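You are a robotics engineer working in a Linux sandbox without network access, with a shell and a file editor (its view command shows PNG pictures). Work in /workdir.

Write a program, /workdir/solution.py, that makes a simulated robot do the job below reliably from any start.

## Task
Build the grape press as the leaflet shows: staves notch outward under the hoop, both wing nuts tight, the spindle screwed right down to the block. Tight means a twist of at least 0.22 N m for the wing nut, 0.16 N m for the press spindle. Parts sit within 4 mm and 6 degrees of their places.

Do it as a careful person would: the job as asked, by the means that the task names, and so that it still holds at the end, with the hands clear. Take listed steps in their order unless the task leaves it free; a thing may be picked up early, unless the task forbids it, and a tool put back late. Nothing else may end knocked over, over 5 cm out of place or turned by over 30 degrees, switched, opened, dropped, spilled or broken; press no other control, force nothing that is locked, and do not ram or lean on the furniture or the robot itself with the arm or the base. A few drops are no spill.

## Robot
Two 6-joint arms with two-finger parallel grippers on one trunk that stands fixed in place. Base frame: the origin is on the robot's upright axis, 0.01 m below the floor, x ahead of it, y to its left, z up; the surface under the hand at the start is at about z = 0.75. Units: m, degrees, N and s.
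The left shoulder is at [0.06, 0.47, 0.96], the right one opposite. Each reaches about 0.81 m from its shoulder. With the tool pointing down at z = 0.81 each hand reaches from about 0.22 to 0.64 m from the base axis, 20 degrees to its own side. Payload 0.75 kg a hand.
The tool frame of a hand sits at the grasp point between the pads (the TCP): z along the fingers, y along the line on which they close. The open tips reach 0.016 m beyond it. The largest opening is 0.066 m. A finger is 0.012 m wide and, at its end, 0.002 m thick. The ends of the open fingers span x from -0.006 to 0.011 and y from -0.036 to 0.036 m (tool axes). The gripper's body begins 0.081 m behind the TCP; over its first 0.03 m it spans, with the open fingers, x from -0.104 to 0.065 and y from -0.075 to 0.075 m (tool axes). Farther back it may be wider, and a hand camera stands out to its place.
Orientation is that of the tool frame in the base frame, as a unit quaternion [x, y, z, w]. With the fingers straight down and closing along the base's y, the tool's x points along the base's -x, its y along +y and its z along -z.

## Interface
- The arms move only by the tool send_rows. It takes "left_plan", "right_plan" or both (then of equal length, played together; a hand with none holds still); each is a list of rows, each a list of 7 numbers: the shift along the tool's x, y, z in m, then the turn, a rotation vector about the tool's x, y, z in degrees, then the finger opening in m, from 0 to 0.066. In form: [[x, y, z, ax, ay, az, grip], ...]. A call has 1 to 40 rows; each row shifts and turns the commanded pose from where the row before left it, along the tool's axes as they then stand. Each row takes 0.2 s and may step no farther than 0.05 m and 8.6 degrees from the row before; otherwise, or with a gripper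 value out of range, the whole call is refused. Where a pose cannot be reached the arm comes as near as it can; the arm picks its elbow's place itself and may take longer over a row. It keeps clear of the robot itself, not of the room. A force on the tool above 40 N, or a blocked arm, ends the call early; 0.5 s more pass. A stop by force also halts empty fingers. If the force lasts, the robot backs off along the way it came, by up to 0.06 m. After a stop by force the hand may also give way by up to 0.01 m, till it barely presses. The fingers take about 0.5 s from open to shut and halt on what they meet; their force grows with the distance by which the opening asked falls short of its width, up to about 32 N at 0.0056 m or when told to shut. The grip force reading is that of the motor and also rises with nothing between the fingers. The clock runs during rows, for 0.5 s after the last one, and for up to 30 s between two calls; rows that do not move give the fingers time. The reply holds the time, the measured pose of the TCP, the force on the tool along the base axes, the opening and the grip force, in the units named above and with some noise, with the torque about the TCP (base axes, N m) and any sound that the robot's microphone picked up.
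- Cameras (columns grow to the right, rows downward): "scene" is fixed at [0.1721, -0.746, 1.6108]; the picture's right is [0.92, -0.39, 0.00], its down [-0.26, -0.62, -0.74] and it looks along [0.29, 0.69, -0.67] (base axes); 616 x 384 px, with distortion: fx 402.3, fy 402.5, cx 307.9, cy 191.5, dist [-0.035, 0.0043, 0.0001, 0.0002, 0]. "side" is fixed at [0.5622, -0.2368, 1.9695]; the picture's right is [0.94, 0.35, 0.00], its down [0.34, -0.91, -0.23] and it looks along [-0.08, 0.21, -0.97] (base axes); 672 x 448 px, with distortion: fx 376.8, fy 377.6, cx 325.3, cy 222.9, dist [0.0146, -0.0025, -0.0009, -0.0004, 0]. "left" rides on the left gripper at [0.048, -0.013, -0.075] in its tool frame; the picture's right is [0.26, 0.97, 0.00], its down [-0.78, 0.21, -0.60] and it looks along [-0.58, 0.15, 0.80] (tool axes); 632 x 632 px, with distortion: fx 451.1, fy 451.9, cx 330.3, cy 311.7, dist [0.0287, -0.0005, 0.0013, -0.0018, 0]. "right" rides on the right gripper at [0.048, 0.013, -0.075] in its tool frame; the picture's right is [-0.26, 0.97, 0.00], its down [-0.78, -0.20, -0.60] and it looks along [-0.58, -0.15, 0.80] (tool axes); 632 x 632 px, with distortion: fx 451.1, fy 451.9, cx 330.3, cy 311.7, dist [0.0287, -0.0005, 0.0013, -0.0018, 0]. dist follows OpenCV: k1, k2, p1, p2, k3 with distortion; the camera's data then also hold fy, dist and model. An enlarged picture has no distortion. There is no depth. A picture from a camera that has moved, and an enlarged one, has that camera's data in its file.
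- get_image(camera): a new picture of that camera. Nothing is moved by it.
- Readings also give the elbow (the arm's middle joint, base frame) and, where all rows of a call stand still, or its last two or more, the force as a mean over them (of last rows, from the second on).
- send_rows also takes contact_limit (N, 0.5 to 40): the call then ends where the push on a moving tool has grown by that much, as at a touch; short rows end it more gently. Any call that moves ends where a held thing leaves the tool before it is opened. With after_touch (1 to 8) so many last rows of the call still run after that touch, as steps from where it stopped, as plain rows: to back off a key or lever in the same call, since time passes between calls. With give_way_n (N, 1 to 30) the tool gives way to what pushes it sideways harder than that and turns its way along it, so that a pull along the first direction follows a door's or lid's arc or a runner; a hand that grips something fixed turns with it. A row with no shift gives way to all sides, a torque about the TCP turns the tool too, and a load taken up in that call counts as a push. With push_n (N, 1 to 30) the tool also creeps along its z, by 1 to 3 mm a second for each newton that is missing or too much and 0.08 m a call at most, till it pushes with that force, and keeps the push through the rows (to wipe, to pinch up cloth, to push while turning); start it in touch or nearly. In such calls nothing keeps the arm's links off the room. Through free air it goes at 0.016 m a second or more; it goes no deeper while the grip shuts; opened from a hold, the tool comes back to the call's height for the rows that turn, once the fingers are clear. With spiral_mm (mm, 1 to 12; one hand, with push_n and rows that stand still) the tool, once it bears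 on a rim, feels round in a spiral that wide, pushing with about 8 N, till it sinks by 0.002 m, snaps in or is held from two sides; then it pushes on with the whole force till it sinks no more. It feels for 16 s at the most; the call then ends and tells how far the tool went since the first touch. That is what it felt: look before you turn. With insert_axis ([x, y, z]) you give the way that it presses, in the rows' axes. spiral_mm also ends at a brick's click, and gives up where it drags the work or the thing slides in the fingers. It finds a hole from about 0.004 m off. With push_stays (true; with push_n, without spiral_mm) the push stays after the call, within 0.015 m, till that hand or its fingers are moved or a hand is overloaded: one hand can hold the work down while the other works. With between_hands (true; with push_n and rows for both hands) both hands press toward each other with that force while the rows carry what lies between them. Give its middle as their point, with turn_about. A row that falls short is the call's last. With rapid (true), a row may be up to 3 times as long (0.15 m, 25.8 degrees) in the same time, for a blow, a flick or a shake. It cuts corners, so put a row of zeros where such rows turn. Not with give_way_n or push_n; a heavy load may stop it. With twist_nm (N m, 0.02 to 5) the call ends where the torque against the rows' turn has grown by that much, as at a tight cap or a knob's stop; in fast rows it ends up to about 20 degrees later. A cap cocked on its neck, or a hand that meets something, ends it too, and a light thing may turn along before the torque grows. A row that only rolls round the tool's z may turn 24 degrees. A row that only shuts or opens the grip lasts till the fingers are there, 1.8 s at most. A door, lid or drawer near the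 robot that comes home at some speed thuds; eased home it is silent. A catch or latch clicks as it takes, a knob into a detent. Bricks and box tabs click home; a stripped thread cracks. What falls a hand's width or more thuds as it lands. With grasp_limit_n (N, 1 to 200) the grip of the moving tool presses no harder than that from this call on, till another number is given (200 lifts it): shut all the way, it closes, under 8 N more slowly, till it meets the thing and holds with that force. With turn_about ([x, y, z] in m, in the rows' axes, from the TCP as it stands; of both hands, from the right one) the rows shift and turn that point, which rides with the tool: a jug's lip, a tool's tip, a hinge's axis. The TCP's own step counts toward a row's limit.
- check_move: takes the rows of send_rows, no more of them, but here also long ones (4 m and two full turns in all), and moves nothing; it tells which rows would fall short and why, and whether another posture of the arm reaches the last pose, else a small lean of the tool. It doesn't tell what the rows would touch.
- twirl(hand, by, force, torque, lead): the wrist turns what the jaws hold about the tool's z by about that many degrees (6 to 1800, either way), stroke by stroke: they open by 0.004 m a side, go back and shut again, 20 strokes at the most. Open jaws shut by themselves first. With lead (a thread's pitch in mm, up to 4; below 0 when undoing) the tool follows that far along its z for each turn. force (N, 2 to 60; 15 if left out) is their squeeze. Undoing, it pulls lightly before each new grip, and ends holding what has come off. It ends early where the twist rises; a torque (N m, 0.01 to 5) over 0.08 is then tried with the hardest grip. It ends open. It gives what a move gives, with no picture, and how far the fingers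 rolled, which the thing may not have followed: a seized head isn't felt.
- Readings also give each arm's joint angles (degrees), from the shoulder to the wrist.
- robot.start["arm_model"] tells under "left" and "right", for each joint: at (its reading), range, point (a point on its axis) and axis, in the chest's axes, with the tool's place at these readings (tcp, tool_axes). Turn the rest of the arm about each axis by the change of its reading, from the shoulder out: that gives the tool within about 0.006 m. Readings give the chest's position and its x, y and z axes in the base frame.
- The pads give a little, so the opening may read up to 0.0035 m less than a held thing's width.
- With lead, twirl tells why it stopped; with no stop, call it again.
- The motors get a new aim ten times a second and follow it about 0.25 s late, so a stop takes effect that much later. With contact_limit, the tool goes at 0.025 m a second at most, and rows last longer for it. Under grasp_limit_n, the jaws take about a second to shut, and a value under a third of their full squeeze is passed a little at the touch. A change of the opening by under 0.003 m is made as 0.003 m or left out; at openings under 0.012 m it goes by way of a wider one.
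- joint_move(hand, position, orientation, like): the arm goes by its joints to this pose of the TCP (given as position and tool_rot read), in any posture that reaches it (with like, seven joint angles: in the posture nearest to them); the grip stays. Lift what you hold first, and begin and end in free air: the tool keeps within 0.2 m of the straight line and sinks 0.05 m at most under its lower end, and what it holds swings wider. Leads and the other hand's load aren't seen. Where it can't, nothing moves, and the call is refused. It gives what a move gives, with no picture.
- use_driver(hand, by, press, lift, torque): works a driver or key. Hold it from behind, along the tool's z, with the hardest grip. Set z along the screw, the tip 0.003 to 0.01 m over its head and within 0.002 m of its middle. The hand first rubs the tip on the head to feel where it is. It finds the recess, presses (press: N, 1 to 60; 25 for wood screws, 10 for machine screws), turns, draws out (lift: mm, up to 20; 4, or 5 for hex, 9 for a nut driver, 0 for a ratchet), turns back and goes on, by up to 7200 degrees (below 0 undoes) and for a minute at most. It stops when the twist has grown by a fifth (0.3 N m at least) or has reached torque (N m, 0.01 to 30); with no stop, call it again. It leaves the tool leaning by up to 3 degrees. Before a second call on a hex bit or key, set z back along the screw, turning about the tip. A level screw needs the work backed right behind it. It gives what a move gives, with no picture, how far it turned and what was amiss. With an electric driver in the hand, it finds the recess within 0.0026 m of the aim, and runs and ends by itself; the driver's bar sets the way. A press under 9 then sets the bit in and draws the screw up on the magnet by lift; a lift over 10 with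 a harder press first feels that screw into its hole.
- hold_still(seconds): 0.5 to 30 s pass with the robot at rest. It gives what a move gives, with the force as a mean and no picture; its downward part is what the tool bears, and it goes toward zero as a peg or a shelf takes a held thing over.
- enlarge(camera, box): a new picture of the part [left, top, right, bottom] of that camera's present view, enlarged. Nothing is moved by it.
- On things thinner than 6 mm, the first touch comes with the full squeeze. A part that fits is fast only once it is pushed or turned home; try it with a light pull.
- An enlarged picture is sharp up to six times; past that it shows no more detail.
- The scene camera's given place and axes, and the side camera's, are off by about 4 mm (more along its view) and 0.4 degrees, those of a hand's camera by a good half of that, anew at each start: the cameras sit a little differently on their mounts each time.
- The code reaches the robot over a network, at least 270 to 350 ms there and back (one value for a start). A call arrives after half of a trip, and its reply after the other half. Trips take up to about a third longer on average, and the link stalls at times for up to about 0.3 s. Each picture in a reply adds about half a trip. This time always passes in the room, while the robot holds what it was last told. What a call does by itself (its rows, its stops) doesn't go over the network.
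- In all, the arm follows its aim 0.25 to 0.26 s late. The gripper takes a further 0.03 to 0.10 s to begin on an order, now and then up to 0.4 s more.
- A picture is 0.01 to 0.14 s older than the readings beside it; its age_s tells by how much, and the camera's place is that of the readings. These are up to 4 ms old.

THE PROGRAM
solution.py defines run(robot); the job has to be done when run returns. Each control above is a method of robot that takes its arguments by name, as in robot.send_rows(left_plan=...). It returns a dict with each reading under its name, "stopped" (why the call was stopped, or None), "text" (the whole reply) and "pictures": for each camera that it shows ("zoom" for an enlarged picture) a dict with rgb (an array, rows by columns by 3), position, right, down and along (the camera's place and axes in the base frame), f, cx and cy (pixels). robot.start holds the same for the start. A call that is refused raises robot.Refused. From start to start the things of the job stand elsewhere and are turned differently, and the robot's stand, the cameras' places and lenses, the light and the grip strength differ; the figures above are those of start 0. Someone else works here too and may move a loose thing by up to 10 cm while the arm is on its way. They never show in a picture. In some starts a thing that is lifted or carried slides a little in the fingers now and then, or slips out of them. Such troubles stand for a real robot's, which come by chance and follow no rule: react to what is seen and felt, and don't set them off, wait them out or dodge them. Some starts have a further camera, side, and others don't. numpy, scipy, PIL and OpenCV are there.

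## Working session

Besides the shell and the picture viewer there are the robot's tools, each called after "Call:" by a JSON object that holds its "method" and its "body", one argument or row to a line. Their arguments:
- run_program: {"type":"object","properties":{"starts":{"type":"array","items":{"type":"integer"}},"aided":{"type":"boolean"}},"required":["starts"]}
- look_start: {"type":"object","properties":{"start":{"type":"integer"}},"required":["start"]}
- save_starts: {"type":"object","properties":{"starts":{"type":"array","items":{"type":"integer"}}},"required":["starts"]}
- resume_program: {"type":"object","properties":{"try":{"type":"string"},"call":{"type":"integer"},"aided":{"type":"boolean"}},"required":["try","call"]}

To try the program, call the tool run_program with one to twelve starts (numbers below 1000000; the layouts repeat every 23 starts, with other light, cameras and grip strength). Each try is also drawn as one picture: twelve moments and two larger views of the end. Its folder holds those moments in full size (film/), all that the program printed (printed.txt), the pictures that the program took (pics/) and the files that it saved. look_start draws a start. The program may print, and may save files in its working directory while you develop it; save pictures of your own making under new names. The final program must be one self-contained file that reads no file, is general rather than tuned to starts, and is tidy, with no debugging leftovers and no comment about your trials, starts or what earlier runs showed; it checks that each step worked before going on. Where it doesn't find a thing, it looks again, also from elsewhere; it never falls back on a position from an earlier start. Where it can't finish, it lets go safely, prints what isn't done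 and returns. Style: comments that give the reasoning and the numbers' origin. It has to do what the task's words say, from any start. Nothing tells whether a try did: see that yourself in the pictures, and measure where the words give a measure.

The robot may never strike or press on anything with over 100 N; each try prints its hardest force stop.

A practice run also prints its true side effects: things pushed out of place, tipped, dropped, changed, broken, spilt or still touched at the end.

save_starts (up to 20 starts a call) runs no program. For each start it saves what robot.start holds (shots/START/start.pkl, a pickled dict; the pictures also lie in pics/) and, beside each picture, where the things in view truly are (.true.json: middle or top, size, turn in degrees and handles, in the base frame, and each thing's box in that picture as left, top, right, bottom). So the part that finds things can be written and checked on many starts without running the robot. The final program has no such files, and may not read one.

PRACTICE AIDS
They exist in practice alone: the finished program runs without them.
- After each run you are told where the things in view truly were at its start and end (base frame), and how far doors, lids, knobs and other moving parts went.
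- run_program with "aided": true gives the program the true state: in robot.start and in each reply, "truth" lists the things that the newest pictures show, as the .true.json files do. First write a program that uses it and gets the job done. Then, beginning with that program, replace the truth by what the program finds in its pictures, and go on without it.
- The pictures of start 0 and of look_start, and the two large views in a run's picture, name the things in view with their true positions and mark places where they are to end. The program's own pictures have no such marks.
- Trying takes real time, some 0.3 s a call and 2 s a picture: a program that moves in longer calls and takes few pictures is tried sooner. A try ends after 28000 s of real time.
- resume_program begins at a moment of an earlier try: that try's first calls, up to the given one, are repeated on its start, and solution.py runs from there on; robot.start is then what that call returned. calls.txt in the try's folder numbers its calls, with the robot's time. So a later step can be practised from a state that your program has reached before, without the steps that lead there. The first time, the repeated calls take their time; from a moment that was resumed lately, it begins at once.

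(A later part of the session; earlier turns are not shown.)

```bash
cd /workdir; cat src/p5_find.py src/p6_job.py
```

```text
# ---------------------------------------------------------------------------------------------
# Finding the press, calibrating the arms on it, and finding the parts
# ---------------------------------------------------------------------------------------------

SEEN, FAINT, PLAIN = 0.33, 0.42, 0.58  # supports: of a thing where it is expected, and of one found anew
LOPSIDED = 0.05  # by about this much, a true fit's support is less in its weakest direction
# Pictures of these places, with y counted from the press, cover what the arms can reach of the table.
PATCHES = [(x, side * y, 0) for side in (-1, 1) for x, y in ((300, 160), (500, 210), (700, 210),
                                                             (700, 450), (500, 450), (300, 450))]


def level(pose, height):
    return shift([*place_of(pose)[:2], height]) @ yaw(heading(pose[:3, 0]))


class Lookout:
    """Builds the scene from pictures and keeps it up to date."""

    def __init__(self, robot):
        self.robot = robot
        self.arms = [Arm(robot, name) for name in ('left', 'right')]
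        self.fixed = [name for name in ('side', 'scene') if name in robot.start['pictures']]
        self.fixes = {name: np.eye(4) for name in self.fixed}  # from a fixed camera's given pose to its true one
        self.scene = None

    def go(self, arm, tool, opening=None):
        """Take an arm to a tool pose, with the other one out of the way."""
        self.park(*(other for other in self.arms if other is not arm))
        self.drive(arm, tool, opening)

    def drive(self, arm, tool, opening=None):
        for _ in range(6):  # near a straight elbow, the joints' friction alone can stop a call
            if arm.travel(self.scene.route(arm, tool), opening):
                return
        raise Trouble(f'the {arm.name} arm keeps being stopped ({arm.stopped})')

    def park(self, *arms):
        for arm in arms:
            if abs(arm.joints - PARKED).max() > 8:
                self.drive(arm, arm.frames(PARKED)[5])
                arm.jump(PARKED)

    def fixed_view(self, camera, picture):
        view = View(picture)
        view.pose = self.fixes[camera] @ view.pose
        view.blockers += self.arms[0].bodies() + self.arms[1].bodies()
        return view

    def picture(self, camera):
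        return self.fixed_view(camera, self.robot.get_image(camera=camera)['pictures'][camera])

    def enlarged(self, cameras, points, width):
        """Fixed cameras' pictures of patches so wide round those of some points that they have in view."""
        views = []
        for camera, point in itertools.product(cameras, points):
            whole = self.fixed_view(camera, self.robot.start['pictures'][camera])
            centre = whole.project(point)
            if (abs(centre - whole.size / 2) < whole.size / 2).all():
                share = np.clip(width * whole.f / norm(point - place_of(whole.pose)) / whole.size.min(), 1 / 6, 1)
                half = share * whole.size / 2
                centre = np.clip(centre, half, whole.size - half)
                reply = self.robot.enlarge(camera=camera, box=np.int32(np.r_[centre - half, centre + half]).tolist())
                views.append(self.fixed_view(camera, reply['pictures']['zoom']))
        return views

    def find_base(self):
        """Find the press base with the fixed cameras. Failing that, a hand's camera tells them where to look."""
        for arm in self.arms:
            arm.travel(sweep([arm.joints, PARKED], arm))
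            arm.jump(PARKED)
        # It stands before the robot, on a table at about 0.75 m, spout towards it.
        guesses = shift([(540, y, 745) for y in (0, -200, 200, -400, 400)])
        self.scene = Scene(self.arms, Thing(BASE, guesses[0]))
        hand_views = (self.survey([point], 0, ()) for point in place_of(guesses))
        for views in itertools.chain([list(map(self.picture, self.fixed))], hand_views):
            pose, _ = likeliest(views, BASE, guesses, [200, 110, 0, 0, 0, 25], [200, 200, 8, 1, 1, 25], tries=6)
            self.park(*self.arms)
            pose, fit = likeliest(self.enlarged(self.fixed, [apply(pose, 80 * Z)], 420), BASE, [level(pose, 745)],
                                  [60, 60, 0, 0, 0, 8], [60, 60, 8, 0.2, 0.2, 8], tries=6)
            if fit.support > FAINT:
                break
        else:
            raise Trouble('not found: press base')
        self.scene = Scene(self.arms, Thing(BASE, level(pose, np.clip(pose[2, 3], 720, 770))))
        self.middle = self.scene.base.pose @ shift(80 * Z)
        for camera in self.fixed:
            fit = locate(self.enlarged([camera], [place_of(self.middle)], 330), [self.scene.base.body], self.middle,
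                         [20, 20, 0, 0, 0, 3], [15, 15, 15, 0.6, 0.6, 2])
            self.fixes[camera] = inv(fit.move)

    def calibrate(self, arm):
        """Look at the press base from postures as unlike each other as can be had high above the table."""
        base = self.scene.base
        point = apply(base.pose, TRAY_TOP * Z)
        nearest = max(270, norm(point - arm.shoulder) - 480)
        ways = heading(point - arm.shoulder) + np.arange(-50, 51, 25)
        away, way, tilt, roll = grid(nearest + np.array([0, 80, 160]), ways, [15, 25, 40, 55], [0, -70, 70, 150])
        tools = gazing(arm, point, away, way, tilt)
        sight = point - place_of(tools @ arm.mount)
        tools = turn(sight * (roll / away)[:, None], point) @ tools
        joints = arm.solve(tools)
        dots = apply(inv(base.pose) @ tools, arm.hand(WIDE_OPEN))
        # 50 mm over the studs and short of the leaflet: the uncalibrated hand may be 25 mm off.
        joints = joints[(strain(joints) < 1) & (dots[..., 2].min(1) > STUD_TOP + 50) & (dots[..., 0].max(1) < 90)]
        chosen = [joints[abs(joints[:, [3, 5]]).sum(1).argmin()]]
        while len(chosen) < 9:
            unlike = norm((joints[:, None] - chosen) * [3, 2, 1.5, 1, 1.5, 0.6], axis=2).min(1)
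            chosen.append(joints[unlike.argmax()])
        views = []
        while chosen:
            joints = chosen.pop(abs(np.array(chosen) - arm.joints).max(1).argmin())
            self.go(arm, arm.frames(joints)[5], WIDE_OPEN if len(chosen) % 2 else 50)
            views.append(arm.look())
            span = np.array([0, 0, 25, 10, 10, 9]) * (1 if len(arm.sightings) < 4 else 0.4)
            fit = locate(views[-1:], [base.body], views[-1].pose, span, [30, 30, 30, 9, 9, 9], tries=5)
            fit = refine(views[-1:], [base.body], self.middle, [50] * 6, move=fit.move, reaches=(2,))
            if fit.support > 0.45:
                arm.sight(views[-1], fit, self.middle)
                arm.calibrate()
        if len(arm.sightings) < 5 or np.median(arm.calibrate()) > 4:
            raise Trouble(f'the {arm.name} arm could not be calibrated on the press base')
        return views

    def overlook(self, arm, point, aside):
        """A hand's picture of the table round a point, from above all that stands on it and so far to the left."""
        way = heading(point - arm.shoulder)
        away, ways, tilt = grid([400, 460, 520, 600], way + np.arange(-160, 161, 20), np.arange(-50, 51, 5))
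        tools = gazing(arm, point, away, ways, tilt)
        joints, wanted = arm.solve(tools), point + apply(yaw(way), [-200, aside, 400])
        cost = strain(joints) + (norm(place_of(tools @ arm.mount) - wanted, axis=1) / 80) ** 2
        cost += abs(joints - arm.joints).max(1) / 60
        low = apply(tools, arm.hand(WIDE_OPEN))[..., 2].min(1) < self.scene.table + LEAFLET_HIGH + AMPLE
        self.go(arm, tools[np.where(low, np.inf, cost).argmin()], WIDE_OPEN)
        return arm.look()

    def survey(self, points, aside, cameras):
        """Pictures of points on the table from fixed cameras and from the nearer hand."""
        self.park(*self.arms)
        return self.enlarged(cameras, points, 380) + [
            self.overlook(self.arms[int(point[1] < 0)], point, aside * (-1) ** k) for k, point in enumerate(points)]

    def set_true(self, views):
        """Correct the poses of cameras on the things that are known already."""
        for view in views:
            fit = refine([view], self.scene.bodies(), self.middle, [2, 2, 2, 0.3, 0.3, 0.3], reaches=(6, 4, 3))
            if fit.support > FAINT and fit.count > 60:
                view.pose = inv(fit.move) @ view.pose

    def find_leaflet(self, views):
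        base = self.scene.base
        guesses = base.pose @ shift([(x, y, 0) for x in (150, 230) for y in range(-160, 161, 80)])  # behind the press
        pose, fit = likeliest(views, LEAFLET, guesses, [40, 40, 0, 0, 0, 10], [50, 50, 1, 0.1, 0.1, 10], [base.body], 2)
        if fit.support > SEEN:
            self.scene.things.append(Thing(LEAFLET, pose))

    def find(self, kind, rests, views, centres, needed, relief=None):
        """Add the missing things of a kind to the scene, as far as the views give them the support needed.

        relief: what a fallen thing may lie on. Its tint is no help then: lit from above, a stave's is the table's.
        """
        scene, bare = self.scene, (centres[:, None] + apply(yaw(np.arange(0, 360, 20)), 50 * X)).reshape(-1, 3)
        while missing := scene.missing(kind):
            # The rack stays in, since staves are seen against it.
            known = [thing.body for thing in scene.things if (kind, thing.kind) != (STAVE, RACK)]
            for view in views:
                if relief:
                    view.rule_out_edges(scene.bodies())
                else:
                    view.rule_out_faces(known, kind.tint, bare)
            seen = [recognise(clearest(views, kind, pose, scene.bodies()), kind, pose, 7, scene.bodies(), 20 if relief else 1)
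                    for pose in itertools.islice(hunches(views, kind, rests, centres, relief), 10 + 2 * missing)]
            for pose, fit in sorted(seen, key=lambda pair: -pair[1].support - pair[1].weakest):
                # Only the best of a round may be faint: the rest is clearer once that is accounted for.
                support = fit.weakest + LOPSIDED if relief else fit.support
                clear = fit.count > 60 and support > (needed if scene.missing(kind) == missing else PLAIN)
                gaps = room(apply(pose, np.vstack([kind.dots, kind.mesh.middle]))[:, None], scene.things).min(0)
                if scene.missing(kind) and clear and gaps.min() > -5 and gaps[-1] > 2:
                    scene.things.append(Thing(kind, pose))
            if scene.missing(kind) == missing:
                break

    def vanished(self, views, *left_out):
        """The loose things that the views should show, but don't."""
        for thing in self.scene.others(*left_out):
            if thing.kind.pinches and thing.seat is None:
                others, support = self.scene.bodies(thing), 1
                for view in clearest(views, thing.kind, thing.pose, others)[::-1]:
                    # Far from the press, a camera may misplace it by up to 8 mm.
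                    fit = locate([view], [thing.body], shift(thing.middle), [8, 8, 0, 0, 0, 0], [5, 5, 3, 1, 1, 3], others, 1)
                    if fit.count > 40 and (support := fit.support) > 0.3:
                        break
                if support <= 0.3:
                    yield thing

    def search(self, views, centres, fallen):
        """Search squares of the table for all that the scene lacks; True once nothing is missing.

        fallen: things may also lie on their sides, on other things or propped against them.
        """
        scene = self.scene
        for thing in list(self.vanished(views)):
            scene.things.remove(thing)
            centres = np.vstack([centres, [*thing.middle[:2], scene.table]])
        if scene.missing(LEAFLET):
            self.find_leaflet(views)
        for needed in (PLAIN, FAINT):
            self.set_true(views)
            for kind in STOCK:
                self.find(kind, kind.rests[:2 if kind in (BLOCK, SPINDLE) else 1], views, centres, needed)
        for kind in filter(scene.missing, STOCK if fallen else ()):
            for view, leaflet in itertools.product(views, scene.unseated(LEAFLET)):  # its drawings would mislead
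                view.blot(apply(leaflet.pose, LEAFLET.mesh.corners), 1)
            for rests, needed in (kind.rests, PLAIN), ([*kind.rests, *kind.slants], FAINT):
                self.find(kind, rests, views, centres, needed, Relief(scene.table, scene.bodies()))
        return not any(scene.missing(kind) for kind in (LEAFLET, *STOCK))

    def take_stock(self, fallen=False):
        """Search the whole table, from other sides each time, till everything is found."""
        scene, views = self.scene, []
        origin = np.array([0, scene.base.pose[1, 3], scene.table])
        squares = origin + [(x, y, 0) for x in range(260, 830, SQUARE) for y in range(-585, 600, SQUARE)]
        for aside in (80, -160, 240):
            views += self.survey(origin + PATCHES, aside, () if views else self.fixed)
            if self.search(views, squares, fallen):
                return
            fallen = True
        raise Trouble('not found: ' + ', '.join(kind.name for kind in (LEAFLET, *STOCK) if scene.missing(kind)))

    def find_askew(self, kind, poses, views):
        """Look for a thing at the press that stands as in one of the poses, or leans or is jammed there."""
        scene, spin, found = self.scene, kind.period / 2 if kind in (NUT, SPINDLE) else 10, {}
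        self.set_true(views)
        for view in views:
            view.rule_out_edges(scene.bodies())
        spans = [3, 3, 3, 2, 2, spin], [14, 14, 16, 16, 16, spin], [8, 8, 18, 34, 34, spin]
        for span, guess in itertools.product(spans, poses):
            pose, fit = likeliest(views, kind, [guess], span, span, scene.bodies(), 12)
            thing = Thing(kind, pose)
            known = any(other.kind is kind and norm(other.middle - thing.middle) < 25 for other in scene.things)
            if fit.weakest > FAINT - LOPSIDED and fit.count > 60 and not known:
                found[thing] = merit(fit)
        if found:
            scene.things.append(max(found, key=found.get))

    def find_again(self, thing, seats):
        """Find a lost thing: in a seat that it was on its way to, round about, or anywhere on the table."""
        scene = self.scene
        scene.things.remove(thing)
        near, at_press = np.r_[thing.middle[:2], scene.table], scene.at_press(thing)
        points = near + 100 * at_press * Z + np.outer([0, -40, 40], X)
        views = self.survey(points[:1], 0, self.fixed) + self.survey(points[1:], 200, ())
        if at_press:
            one_a_place = {tuple(place_of(seat).round()): seat for seat in seats}
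            self.find_askew(thing.kind, [*one_a_place.values(), thing.pose], views)
        squares = near + [(x, y, 0) for x in (-SQUARE, 0, SQUARE) for y in (-SQUARE, 0, SQUARE)]
        if scene.missing(thing.kind) and not self.search(views, squares, True):
            self.take_stock(fallen=True)


# ---------------------------------------------------------------------------------------------
# Taking and placing
# ---------------------------------------------------------------------------------------------

def misfit(kind, pose, seat):
    """How far a pose is from a seat: sideways, upward, in lean and in turn."""
    off = inv(seat) @ pose
    return np.array([norm((place_of(pose) - place_of(seat))[:2]), pose[2, 3] - seat[2, 3], lean(off),
                     abs(wrap(heading(off[:3, 0]), kind.period)) if kind.period else 0])


class Handler(Lookout):
    """Takes parts and puts them down."""

    def close_views(self, arm, thing):
        """The hand's picture and, for a thing at the press, the fixed cameras', all set true on the press base."""
        views, base = [arm.look()], self.scene.base
        if self.scene.at_press(thing):
            views += self.enlarged(self.fixed, [thing.middle], 2.4 * thing.kind.mesh.radius + 40)
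            for view in views:
                fit = refine([view], [base.body], self.middle, [1, 1, 1, 0.2, 0.2, 0.2],
                             self.scene.bodies(base, thing) + [thing.body])
                if fit.support > 0.45 and fit.count > 60:
                    if view is views[0]:
                        arm.sight(view, fit, self.middle)
                        arm.calibrate()
                    view.pose = inv(fit.move) @ view.pose
        return views

    def inspect(self, arm, thing, near):
        """Look at a thing from close by and correct its pose; also see that its neighbours are still there."""
        # Which way round a fallen thing lies shows only from some sides.
        views, wanted = [], 1 if len(thing.rests) == 1 else 3
        for tool in itertools.islice(self.scene.viewpoints(arm, thing.body, near), wanted + 1):
            self.go(arm, tool, WIDE_OPEN)
            views = (views + [arm.look()])[-wanted:]
            pose, fit = recognise(views, thing.kind, thing.pose, 12, self.scene.bodies(thing), thing.loose)
            if len(views) == wanted and fit.support > FAINT and fit.count > 25:
                thing.pose = pose
                for other in self.vanished(views + self.enlarged(self.fixed, [thing.middle], 380), thing):
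                    raise Lost(other)
                return
        arm.balks.append(near)
        raise Lost(thing)

    def check_place(self, views, thing, span, loose):
        """Correct the pose of a thing that is at most a few mm off."""
        fit = locate(views, [thing.body], shift(thing.middle), [span, span, 0, 0, 0, span],
                     [span / 2, span / 2, 0.7 * loose, 0.3 * loose, 0.3 * loose, span / 2], self.scene.bodies(thing))
        if fit.support < SEEN or fit.count < 25:
            raise Lost(thing)
        thing.pose = fit.move @ thing.pose

    def check_hold(self, arm):
        """See how a thing sits in the fingers now."""
        thing = arm.held
        thing.pose = arm.tool @ arm.in_hand
        views, others = self.close_views(arm, thing), self.scene.bodies()
        # It can slide between the pads, swing about the closing line, and spin where it is held by a round part.
        tips, freedom = arm.tool @ shift(TIP), np.array([1, 0.4, 1, 0.7, 2, 0.7])
        fit = locate(views, [thing.body], tips, np.zeros(6), freedom, others)
        for enough, frame, span in ((1, tips, [8, 0, 8, 4, 20, 4]), (PLAIN, thing.pose, [2, 2, 2, 2, 2, 36]),
                                    (FAINT, tips, [15, 0, 15, 12, 50, 8])):
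            if fit.support < enough:
                wide = locate(views, [thing.body], frame, span, 5 * freedom, others)
                fit = wide if wide.support > fit.support + 0.08 and merit(wide) > merit(fit) else fit
        thing.pose = fit.move @ thing.pose
        arm.in_hand = inv(arm.tool) @ thing.pose

    def take(self, thing, carry):
        """Pinch a thing and lift it a little."""
        arm, swivel = carry.arm, inv(thing.pose) @ carry.start
        grasp = swivel @ carry.grasp
        self.go(arm, raised(arm, thing.pose @ grasp, TIP, 32), straddle(thing, carry))
        for height, span, within in (27, 6, (2, 3, 2)), (0, 3, (2, 3, 2)), (0, 0, (1, 1, 1.5)):
            if arm.settle(raised(arm, thing.pose @ grasp, TIP, height), within=within) > 6:
                arm.balks.append(arm.solve(thing.pose @ grasp))
                raise Lost(thing)  # something is in the way that the scene doesn't have there
            if span:
                self.check_place([arm.look()], thing, span, thing.loose)
        arm.grip(0)
        if arm.gap > carry.width + 3:  # the fingertips have caught a wider part just below
            arm.grip(straddle(thing, carry))
            arm.settle(above(arm.tool, 1.7), within=(1, 0.5, 1.5))
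            arm.grip(0)
        arm.held, arm.in_hand = thing, inv(arm.tool) @ thing.pose @ swivel
        if slide := self.scene.way_in(arm):
            arm.travel(slide)
        for _ in range(4):  # still too far out, the shoulder's friction reads as 40 N and stops the call
            if arm.travel(way_up(arm, arm.tool, place_of(arm.in_hand))[1:4]):
                break
            if arm.burden(arm.joints, thing.kind.kg) > LIFTABLE:
                arm.travel(arm.solve(drawn_in(arm, [5, 10])))
        self.check_hold(arm)

    def hover(self, arm, seat, height):
        """Take the held thing from afar to some height over a seat, and see how it is held there."""
        self.go(arm, raised(arm, seat @ inv(arm.in_hand), place_of(arm.in_hand), height + 10))
        self.bring(arm, seat, height, (2, 3, 2))
        self.check_hold(arm)

    def bring(self, arm, seat, height, within):
        """Take the held thing the last bit to some height over a seat; gives how far off it stays."""
        foot = place_of(arm.in_hand)
        return arm.settle(raised(arm, seat @ inv(arm.in_hand), foot, height), foot, within)

    def lower(self, arm, pose, beyond):
        """Take the held thing down to a pose and let the shoulder sink on by so much; gives how far it went on.

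        Were the other joints to go on too, they would shove a thing that is held up sideways.
        """
        path = arm.line(arm.tool, pose @ inv(arm.in_hand), 1.5)
        sink = np.degrees(beyond / norm((place_of(pose) - arm.shoulder)[:2]))
        arm.follow(np.concatenate([path, path[-1] + np.outer([0.5, 1], [0, sink, 0, 0, 0, 0])]))
        return pose[2, 3] - (arm.tool @ arm.in_hand)[2, 3]

    def put(self, arm, seat, depth):
        """Lower the held thing into a seat whose last so many mm are a close fit. False if it won't go in.

        The arm lands within about 1 mm of its aim, which is more than some seats leave, so the thing
        pecks lightly at places round the aim till it sinks in.
        """
        thing = arm.held
        heights = np.arange(depth + 14, depth + 110, 8)
        gaps = room(apply(shift(np.outer(heights, Z)) @ seat, thing.kind.dots), self.scene.others()).min(0)
        clear = heights[(gaps > 9).argmax()]  # from there down it may pass close by other things
        self.hover(arm, seat, clear)
        if clear > heights[0]:
            self.bring(arm, seat, clear - 3, (1.5, 3, 1.5))
            self.bring(arm, seat, heights[0] + 2, (2, 3, 2))
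            self.check_hold(arm)
        self.bring(arm, seat, heights[0], (1.2, 2, 1.5))
        for attempt in range(14):
            aim = shift(apply(yaw(137.5 * attempt), 0.5 * np.sqrt(max(attempt - 2, 0)) * X)) @ seat
            if self.bring(arm, aim, depth + 2, (0.6, 1.2, 0.8)) > 6 and attempt > 1:
                break  # something is in the way
            if not depth or self.lower(arm, above(aim, depth - 1), 6) > 2.5:
                for beyond in (5, 14, 25):  # what rubs gets a firmer push, of up to 8 N
                    if self.lower(arm, seat, beyond) > -1.8:
                        break
                self.check_hold(arm)
                # The hand may hide how deep it is. If it keeps stopping short, it is let go and looked at then.
                allowed = [3, 2.5, 5, 5] if attempt < 3 else [4, max(depth - 3, 3), 7, 6]
                if (misfit(thing.kind, thing.pose, seat) < allowed).all():
                    return True
            self.bring(arm, seat, depth + 5, (2, 3, 2))
            self.check_hold(arm)
        arm.balks.append(arm.solve(seat @ inv(arm.in_hand)))
        return False

    def release(self, arm, thing, most=STRADDLE):
        """Take the push off, open by as much as the neighbours allow, and rise."""
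        arm.held = None
        arm.follow([arm.joints])
        openings = np.minimum(arm.gap + 1.5 + np.arange(LET_GO, most + 1, 2), WIDE_OPEN)  # the pads give by 1.5 mm
        hands = np.array([apply(arm.tool, arm.hand(opening)) for opening in openings])
        gaps = room(hands, self.scene.others(thing)).min(0)
        arm.grip(openings[np.cumprod(gaps > min(gaps[0], 7) - 0.5).sum() - 1])
        arm.travel(way_up(arm, arm.tool)[1:4])

    def set_down(self, arm, spot):
        """Leave the held thing on the table."""
        thing = arm.held
        for _ in range(3):
            self.hover(arm, spot, 16)
            self.bring(arm, spot, 5, (3, 2, 1))
            self.lower(arm, spot, 6)
            self.check_hold(arm)
            if lean(thing.pose @ inv(spot)) < 5:  # a stave topples from 8 degrees on
                break
        self.release(arm, thing)
        thing.pose = shift((place_of(thing.pose) - place_of(spot)) * [1, 1, 0]) @ spot

    def put_aside(self, arm):
        """Take the held thing to the handiest free spot; if none can be reached, leave it on what is below."""
        scene, thing = self.scene, arm.held
        carry = scene.plan(thing, scene.spots(thing)) or scene.plan(thing, scene.spots(thing, anyhow=True))
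        if carry:
            self.set_down(arm, carry.target)
        else:
            moves, _ = Relief(scene.table, scene.bodies()).drop(thing.kind, thing.pose, np.eye(4)[None])
            self.lower(arm, moves[0] @ thing.pose, 6)
            self.leave(arm)

    def shove(self, thing):
        """Push a thing to where a hand can take it. It may veer, so it then counts as lost."""
        arm = self.arms[int(thing.middle[1] < 0)]
        self.inspect(arm, thing, PARKED)
        arm, opening, tools, target = self.scene.plan_shove(thing)
        self.go(arm, raised(arm, tools[0], TIP, 32), opening)
        for tool in raised(arm, tools[0], TIP, 25), *tools:
            if arm.settle(tool, within=(3, 1.5, 3)) > 8:
                break
        arm.travel(way_up(arm, arm.tool)[1:4])
        thing.pose = target
        raise Lost(thing)

    def make_way(self, thing, goal):
        """No hand can take a thing to a goal: move a neighbour of either off if that helps, or else the thing itself."""
        scene = self.scene
        stuck = Thing(thing.kind, goal) if scene.can_take(thing) else thing
        apart = {other: norm(other.middle - stuck.middle) - other.kind.mesh.radius for other in scene.others(thing)
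                 if other.kind.pinches and (other.seat is None or other.kind is thing.kind is STAVE)}
        near = [other for other in sorted(apart, key=apart.get) if apart[other] < 90 and scene.can_take(other)]
        if near and scene.can_take(stuck, *near):
            other = next((other for other in near if scene.can_take(stuck, other)), near[0])
            carry = scene.plan(other, scene.spots(other))
            self.inspect(carry.arm, other, carry.arm.solve(carry.start @ carry.grasp))
            other.seat = None
            self.take(other, carry)
            self.put_aside(carry.arm)
        else:
            self.shove(thing)

    def next_carry(self, things, goals, goal_costs):
        """Of some things the one that is cheapest to bring to a goal, and its next carry if there is any."""
        chosen, best, limit = things[0], None, np.inf
        for regrasps, thing in itertools.product(range(3), things):
            if regrasps * REGRASP_COST < limit and (carry := self.scene.plan(thing, goals, goal_costs, limit, regrasps)):
                chosen, best, limit = thing, carry, carry.cost
        return chosen, best

    def fetch(self, kind, goals, goal_costs):
        """Get a loose thing of a kind into a hand, held so that it can go to one of the goals. Gives that carry."""
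        for _ in range(7):
            # One that has fallen at the press goes first: it is in the others' way, or they would wall it in.
            things = self.scene.unseated(kind)
            things = [thing for thing in things if self.scene.at_press(thing, 60)] or things
            thing, carry = self.next_carry(things, goals, goal_costs)
            if carry:
                self.inspect(carry.arm, thing, carry.arm.solve(carry.start @ carry.grasp))
                _, carry = self.next_carry([thing], goals, goal_costs)
            if not carry:
                self.make_way(thing, goals[np.argmin(goal_costs)])
                continue
            self.take(thing, carry)
            _, onward = self.next_carry([thing], goals, goal_costs)
            if not onward:
                self.put_aside(carry.arm)
            elif onward.final:
                return onward
            else:
                self.set_down(carry.arm, onward.target)
        raise Trouble(f'no grasp brings the {kind.name} to its place')

    def leave(self, arm):
        """Let go of a thing in its seat, and see how it sits then."""
        thing = arm.held
        self.release(arm, thing)
        pose, fit = recognise(self.close_views(arm, thing), thing.kind, thing.pose, 4, self.scene.bodies(thing), 5)
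        if fit.support < SEEN:
            raise Lost(thing)
        thing.pose = pose
```

```bash
cd /workdir; cat src/p7_screw.py src/p8_run.py; cat dev/build.py dev/b.sh
```

```text
# ---------------------------------------------------------------------------------------------
# Turning threads
# ---------------------------------------------------------------------------------------------

# pitch: mm a turn. end: the height at which it gets tight. opening: lets the fingers pass round it.
# holds, the firmest first: (heading of the closing line on the thing, how far off that may be,
# height on its axis, how far the fingertips go past that point).
Thread = namedtuple('Thread', 'pitch end opening holds')
THREADS = {NUT: Thread(1.5, COLLAR_TOP + BEAM_THICK, 58, [(78, 34, 10, 3), (0, 15, 17, 8)]),
           SPINDLE: Thread(2, TRAY_TOP + PLATE_THICK + BLOCK_HIGH, WIDE_OPEN, [(0, 90, 78, 6)])}
WAYS, TILTS = np.meshgrid(np.arange(0, -360, -5), np.arange(-70, 71, 5))
# The tool as for aimed(), with its fingertips by bite past a height on the thread's axis.
Stance = namedtuple('Stance', 'way tilt height bite')


def stance_tools(thing, stances):
    way, tilt, height, bite = np.moveaxis(np.array(stances, float), -1, 0)
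    return aimed(place_of(thing.pose) + np.multiply.outer(height, Z), way, tilt) @ shift(np.multiply.outer(bite, Z))


def evenly(path, step):
    """The postures of a fine path between which no joint goes much farther than step."""
    gone = np.r_[0, np.cumsum(abs(np.diff(path, axis=0)).max(1))]
    return path[np.searchsorted(gone, np.linspace(0, gone[-1], int(gone[-1] / step) + 2)[1:] - 1e-9)]


class Turner(Handler):
    """Screws wing nuts and the spindle down."""

    def swings(self, arm, thing, tools, bearable=3):
        """For tools that stand 5 degrees apart along their rows, how far the hand can swing on from each."""
        joints = arm.solve(tools)
        free = (strain(joints) < bearable) & (arm.burden(joints, 0) < LIFTABLE)
        if free.any():
            hand = arm.hand(THREADS[thing.kind].opening)
            free[free] = room(apply(tools[free], hand), self.scene.others(thing), slack_of(hand)).min(0) > 1
        return 5 * np.cumprod([np.roll(free, -k, -1) for k in range(37)], 0)[1:].sum(0)

    def best_stroke(self, thing, arm_now, stance_now, firm):
        """The arm, the stance to start from and the angle of the longest stroke on a thing as it stands."""
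        best, holds = (0, None, None, 0), THREADS[thing.kind].holds
        for arm, hold in itertools.product(self.arms, holds):
            line, leeway, height, bite = hold
            stances = np.stack(np.broadcast_arrays(WAYS, TILTS, height, bite), -1)
            angles = self.swings(arm, thing, stance_tools(thing, stances))
            askew = wrap(WAYS + 90 - heading(thing.pose[:3, 0]) - line, 180)
            worth = 100 + angles - 8 * abs(askew) / leeway - abs(TILTS - 30) / 10
            if firm and hold is holds[0]:  # a finger meets a wing 23 degrees past the middle of the hold
                worth += 200 * (angles > askew + 45)
            worth *= (angles > 0) * (abs(askew) <= leeway) * (1 if arm is arm_now else 0.8)
            if stance_now:
                worth *= np.where(abs(TILTS - stance_now.tilt) < 20, 1, 0.9)
            k = np.unravel_index(worth.argmax(), worth.shape)
            if worth[k] > best[0]:
                best = worth[k], arm, Stance(*stances[k]), angles[k]
        if not best[0]:
            raise Trouble(f'no hand can swing round the {thing.kind.name}')
        return best[1:]

    def check_thread(self, arm, thing):
        """See how high a thing is on its thread and how it is turned; gives by how much it lags what was thought."""
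        period = thing.kind.period
        for look in lambda: [arm.look()], lambda: self.close_views(arm, thing):
            pose, fit = likeliest(look(), thing.kind, thing.pose @ yaw(np.arange(4) * period / 4),
                                  [0, 0, 3, 0, 0, period / 8], [0.4, 0.4, 2, 0.2, 0.2, 90], self.scene.bodies(thing), 2)
            if fit.support > SEEN:
                lag = heading(pose[:3, 0]) - heading(thing.pose[:3, 0])
                thing.pose = level(pose, pose[2, 3])
                return wrap(lag - 15, period) + 15
        raise Lost(thing)

    def swing(self, arm, thing, angle, piece=180, press=0):
        """Turn what the hand holds clockwise and down along its thread, piece by piece.

        Ends early, with True, once the fingers are prised 3 mm apart.
        """
        angles, start, least = np.arange(angle + 1.0), arm.tool, arm.gap
        moves = shift(np.outer(-angles / 360 * THREADS[thing.kind].pitch, Z)) @ yaw(-angles, place_of(thing.pose))
        path = arm.solve(moves @ start)
        for first in range(0, angle, piece):
            if not arm.follow(evenly(path[first:first + piece + 1], 5), press=press) or abs(arm.gap - least) > 3:
                break
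            least = min(least, arm.gap)
        gone = -heading((arm.tool @ inv(start))[:3, 0])
        thing.pose = moves[abs(wrap(angles - gone)).argmin()] @ thing.pose
        return arm.gap > least + 3

    def take_stance(self, thing, arm, stance, old):
        """Bring the open fingers round a thing for a stroke, by swinging back from an old stance if that can be done."""
        opening, path = THREADS[thing.kind].opening, None
        if old and abs(old.tilt - stance.tilt) < 20:
            now = old._replace(way=stance.way - 120 + wrap(heading(arm.tool[:3, 1]) - 90 - stance.way + 120))
            path = arm.solve(stance_tools(thing, np.linspace(now, stance, 90)))
        if path is None or not in_reach(path, 6).all():
            self.go(arm, above(stance_tools(thing, stance), 25), opening)
        else:
            arm.travel(evenly(path, 7), opening)
        arm.settle(stance_tools(thing, stance), within=(2, 2, 3))

    def screw_down(self, thing):
        """Turn a thing down its thread till it is tight. The torque reading is too rough to tell, but the grip does.

        A wing prises fingers that squeeze with 23 N or more apart by 0.3 mm a degree, which takes 0.4 N m.
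        Where there is no wing, the fingers slip round at about 0.3 N m. Both are more than the task asks.
        """
        thread, arm, stance, slips = THREADS[thing.kind], None, None, 0
        for _ in range(120):
            old_arm, old = arm, stance
            arm, stance, angle = self.best_stroke(thing, arm, stance, slips > 0)
            self.take_stance(thing, arm, stance, old if arm is old_arm else None)
            lag = self.check_thread(arm, thing)
            left = thing.pose[2, 3] - self.scene.table - thread.end
            if left < 1.5 and lag > 18:
                slips += 1
            elif thing.kind is SPINDLE:
                slips = 0
            if slips == (4 if thing.kind is NUT else 2):
                break
            if thing.kind is NUT and abs(lag) > 10:  # the wings stand otherwise than the stance was chosen for
                continue
            arm.settle(stance_tools(thing, stance), within=(2, 2, 3))
            arm.grip(0)
            if thing.kind is NUT and left < 2 and arm.gap < 35:
                if self.swing(arm, thing, angle, piece=8):
                    break
            else:  # short strokes keep slipping fingers on the thing; a light push helps the thread to catch
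                short = slips or (thing.kind is SPINDLE and left < 0)
                self.swing(arm, thing, min(angle, 30) if short else angle, press=2 * (left > 9.5))
            arm.grip(thread.opening)
        else:
            raise Trouble(f'the {thing.kind.name} does not get tight')
        self.release(arm, thing, WIDE_OPEN)
        self.check_thread(arm, thing)
        if thing.pose[2, 3] - self.scene.table > thread.end + 2:
            raise Trouble(f'the {thing.kind.name} sticks before it is down')

    def start_nut(self, arm, seat):
        """Set the held nut on its stud and give it a first stroke. False if it won't catch."""
        nut, mouth = arm.held, above(seat, NUT_LEAD_IN)
        for _ in range(4):
            self.hover(arm, mouth, 9)
            self.bring(arm, mouth, 2, (0.6, 1.2, 1))
            self.lower(arm, above(mouth, -1), 4)
            arm.follow([arm.joints], press=2)
            nut.pose = level(mouth, (arm.tool @ arm.in_hand)[2, 3])
            self.swing(arm, nut, self.swings(arm, nut, yaw(WAYS[0], place_of(mouth)) @ arm.tool, 6)[0], press=2)
            self.check_hold(arm)
            if (misfit(NUT, nut.pose, seat)[:3] < [2, 1.3, 5]).all():
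                return True
        return False


# ---------------------------------------------------------------------------------------------
# The job
# ---------------------------------------------------------------------------------------------

def sits(thing, seat):
    """The task allows 4 mm and 6 degrees. The staves leave the plate less; threads may be part way down."""
    aside, up, leaning, turned = misfit(thing.kind, thing.pose, seat)
    return (aside < (1.7 if thing.kind is PLATE else 3.3) and -(16 if thing.kind in THREADS else 3.3) < up < 3.3
            and max(leaning, turned) < 5.2)


class Builder(Turner):
    """Goes through the leaflet's steps."""

    def install(self, kind, seats, depth, seat_costs=0):
        """Get a thing of a kind into one of the seats, which are so deep, whatever gets moved or slips."""
        for _ in range(12):
            try:
                for thing, seat in itertools.product(self.scene.unseated(kind), seats):
                    if sits(thing, seat):
                        if kind in THREADS:
                            thing.pose = level(seat, thing.pose[2, 3])
                            self.screw_down(thing)
                        thing.seat = seat
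                        return
                carry = self.fetch(kind, seats, seat_costs)
                arm = carry.arm
                thing = arm.held
                if not (self.start_nut(arm, carry.target) if kind is NUT else self.put(arm, carry.target, depth)):
                    self.put_aside(arm)
                elif kind in THREADS:  # it is looked at before each stroke
                    self.release(arm, thing, WIDE_OPEN)
                else:
                    self.leave(arm)
                    if not sits(thing, carry.target):
                        raise Lost(thing)  # the hand may hide too much of it to tell
            except Lost as lost:
                self.find_again(lost.thing, seats if lost.thing.kind is kind else [])
        raise Trouble(f'the {kind.name} does not go into its place')

    def upright(self, place, step):
        """Upright poses at a place in the press, so many degrees apart."""
        return self.scene.base.pose @ shift(place) @ yaw(np.arange(0, 360, step))

    def over(self, kind, height):
        """The place in the press at some height over the middle of the part of a kind, as that really sits."""
        pose = next(thing.pose for thing in self.scene.things if thing.kind is kind)
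        return [*place_of(inv(self.scene.base.pose) @ pose)[:2], height]

    def look_around(self):
        self.find_base()
        for arm in self.arms:
            self.calibrate(arm)
        self.take_stock()

    def lay_plate(self):
        self.install(PLATE, self.upright(TRAY_TOP * Z, 15), 0)

    def stand_staves(self):
        pockets = self.upright(POCKET_FLOOR * Z, 45) @ shift(STAVE_RADIUS * X)
        costs = self.scene.pocket_costs(pockets)
        for _ in range(14):  # one that is in may have to make way for another
            seats = [thing.seat for thing in self.scene.things if thing.kind is STAVE and thing.seat is not None]
            filled = sum(1 << k for k, pocket in enumerate(pockets) if any(np.allclose(pocket, seat) for seat in seats))
            if filled == 255:
                return
            self.install(STAVE, pockets, TRAY_TOP - POCKET_FLOOR, costs[filled])
        raise Trouble("the staves keep getting in each other's way")

    def slip_on_hoop(self):
        self.install(HOOP, self.upright((POCKET_FLOOR + STAVE_STEP) * Z, 180), STAVE_HIGH - STAVE_STEP)

    def stand_block(self):
        # Its hollow foot goes over the plate's peg.
        self.install(BLOCK, self.upright(self.over(PLATE, TRAY_TOP + PLATE_THICK), 15), PLATE_HIGH - PLATE_THICK)

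    def lay_beam(self):
        self.install(BEAM, self.upright(COLLAR_TOP * Z, 180), STUD_TOP - COLLAR_TOP)

    def screw_on_nuts(self):
        for side in (-1, 1):
            self.install(NUT, self.upright([0, side * POST_Y, STUD_TOP - NUT_LEAD_IN], 10), NUT_LEAD_IN)

    def screw_in_spindle(self):
        start = self.over(BEAM, COLLAR_TOP + BOSS_TOP - SPINDLE_LEAD_IN)
        self.install(SPINDLE, self.upright(start, 10), SPINDLE_LEAD_IN)

    def clear_hands(self):
        for arm in self.arms:
            if arm.held:
                self.put_aside(arm)
            self.park(arm)


def run(robot):
    builder = Builder(robot)
    steps = [('finding the parts', builder.look_around), ('the plate', builder.lay_plate),
             ('the staves', builder.stand_staves), ('the hoop', builder.slip_on_hoop),
             ('the block', builder.stand_block), ('the beam', builder.lay_beam),
             ('the wing nuts', builder.screw_on_nuts), ('the spindle', builder.screw_in_spindle)]
    for number, (_, step) in enumerate(steps):
        try:
            step()
        except (Trouble, robot.Refused) as trouble:
            print(f'Stopped: {trouble}. Not done: {", ".join(name for name, _ in steps[number:])}.')
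            break
    else:
        print('The press is built.')
    try:
        builder.clear_hands()
    except (Trouble, robot.Refused) as trouble:
        print(f'The hands are not clear: {trouble}.')
import sys,glob
src=''.join(open(f).read() for f in sorted(glob.glob('/workdir/src/p*.py')))
open('/workdir/dev/core.py','w').write(src)
for f in sys.argv[1:]: src+='\n\n'+open('/workdir/dev/'+f+'.py').read()
open('/workdir/solution.py','w').write(src)
compile(src,'solution.py','exec')
#!/bin/bash
# dev build; args are python lines appended
cd /workdir; python3 dev/build.py tools x1 && for l in "$@"; do echo "$l" >> solution.py; done
```

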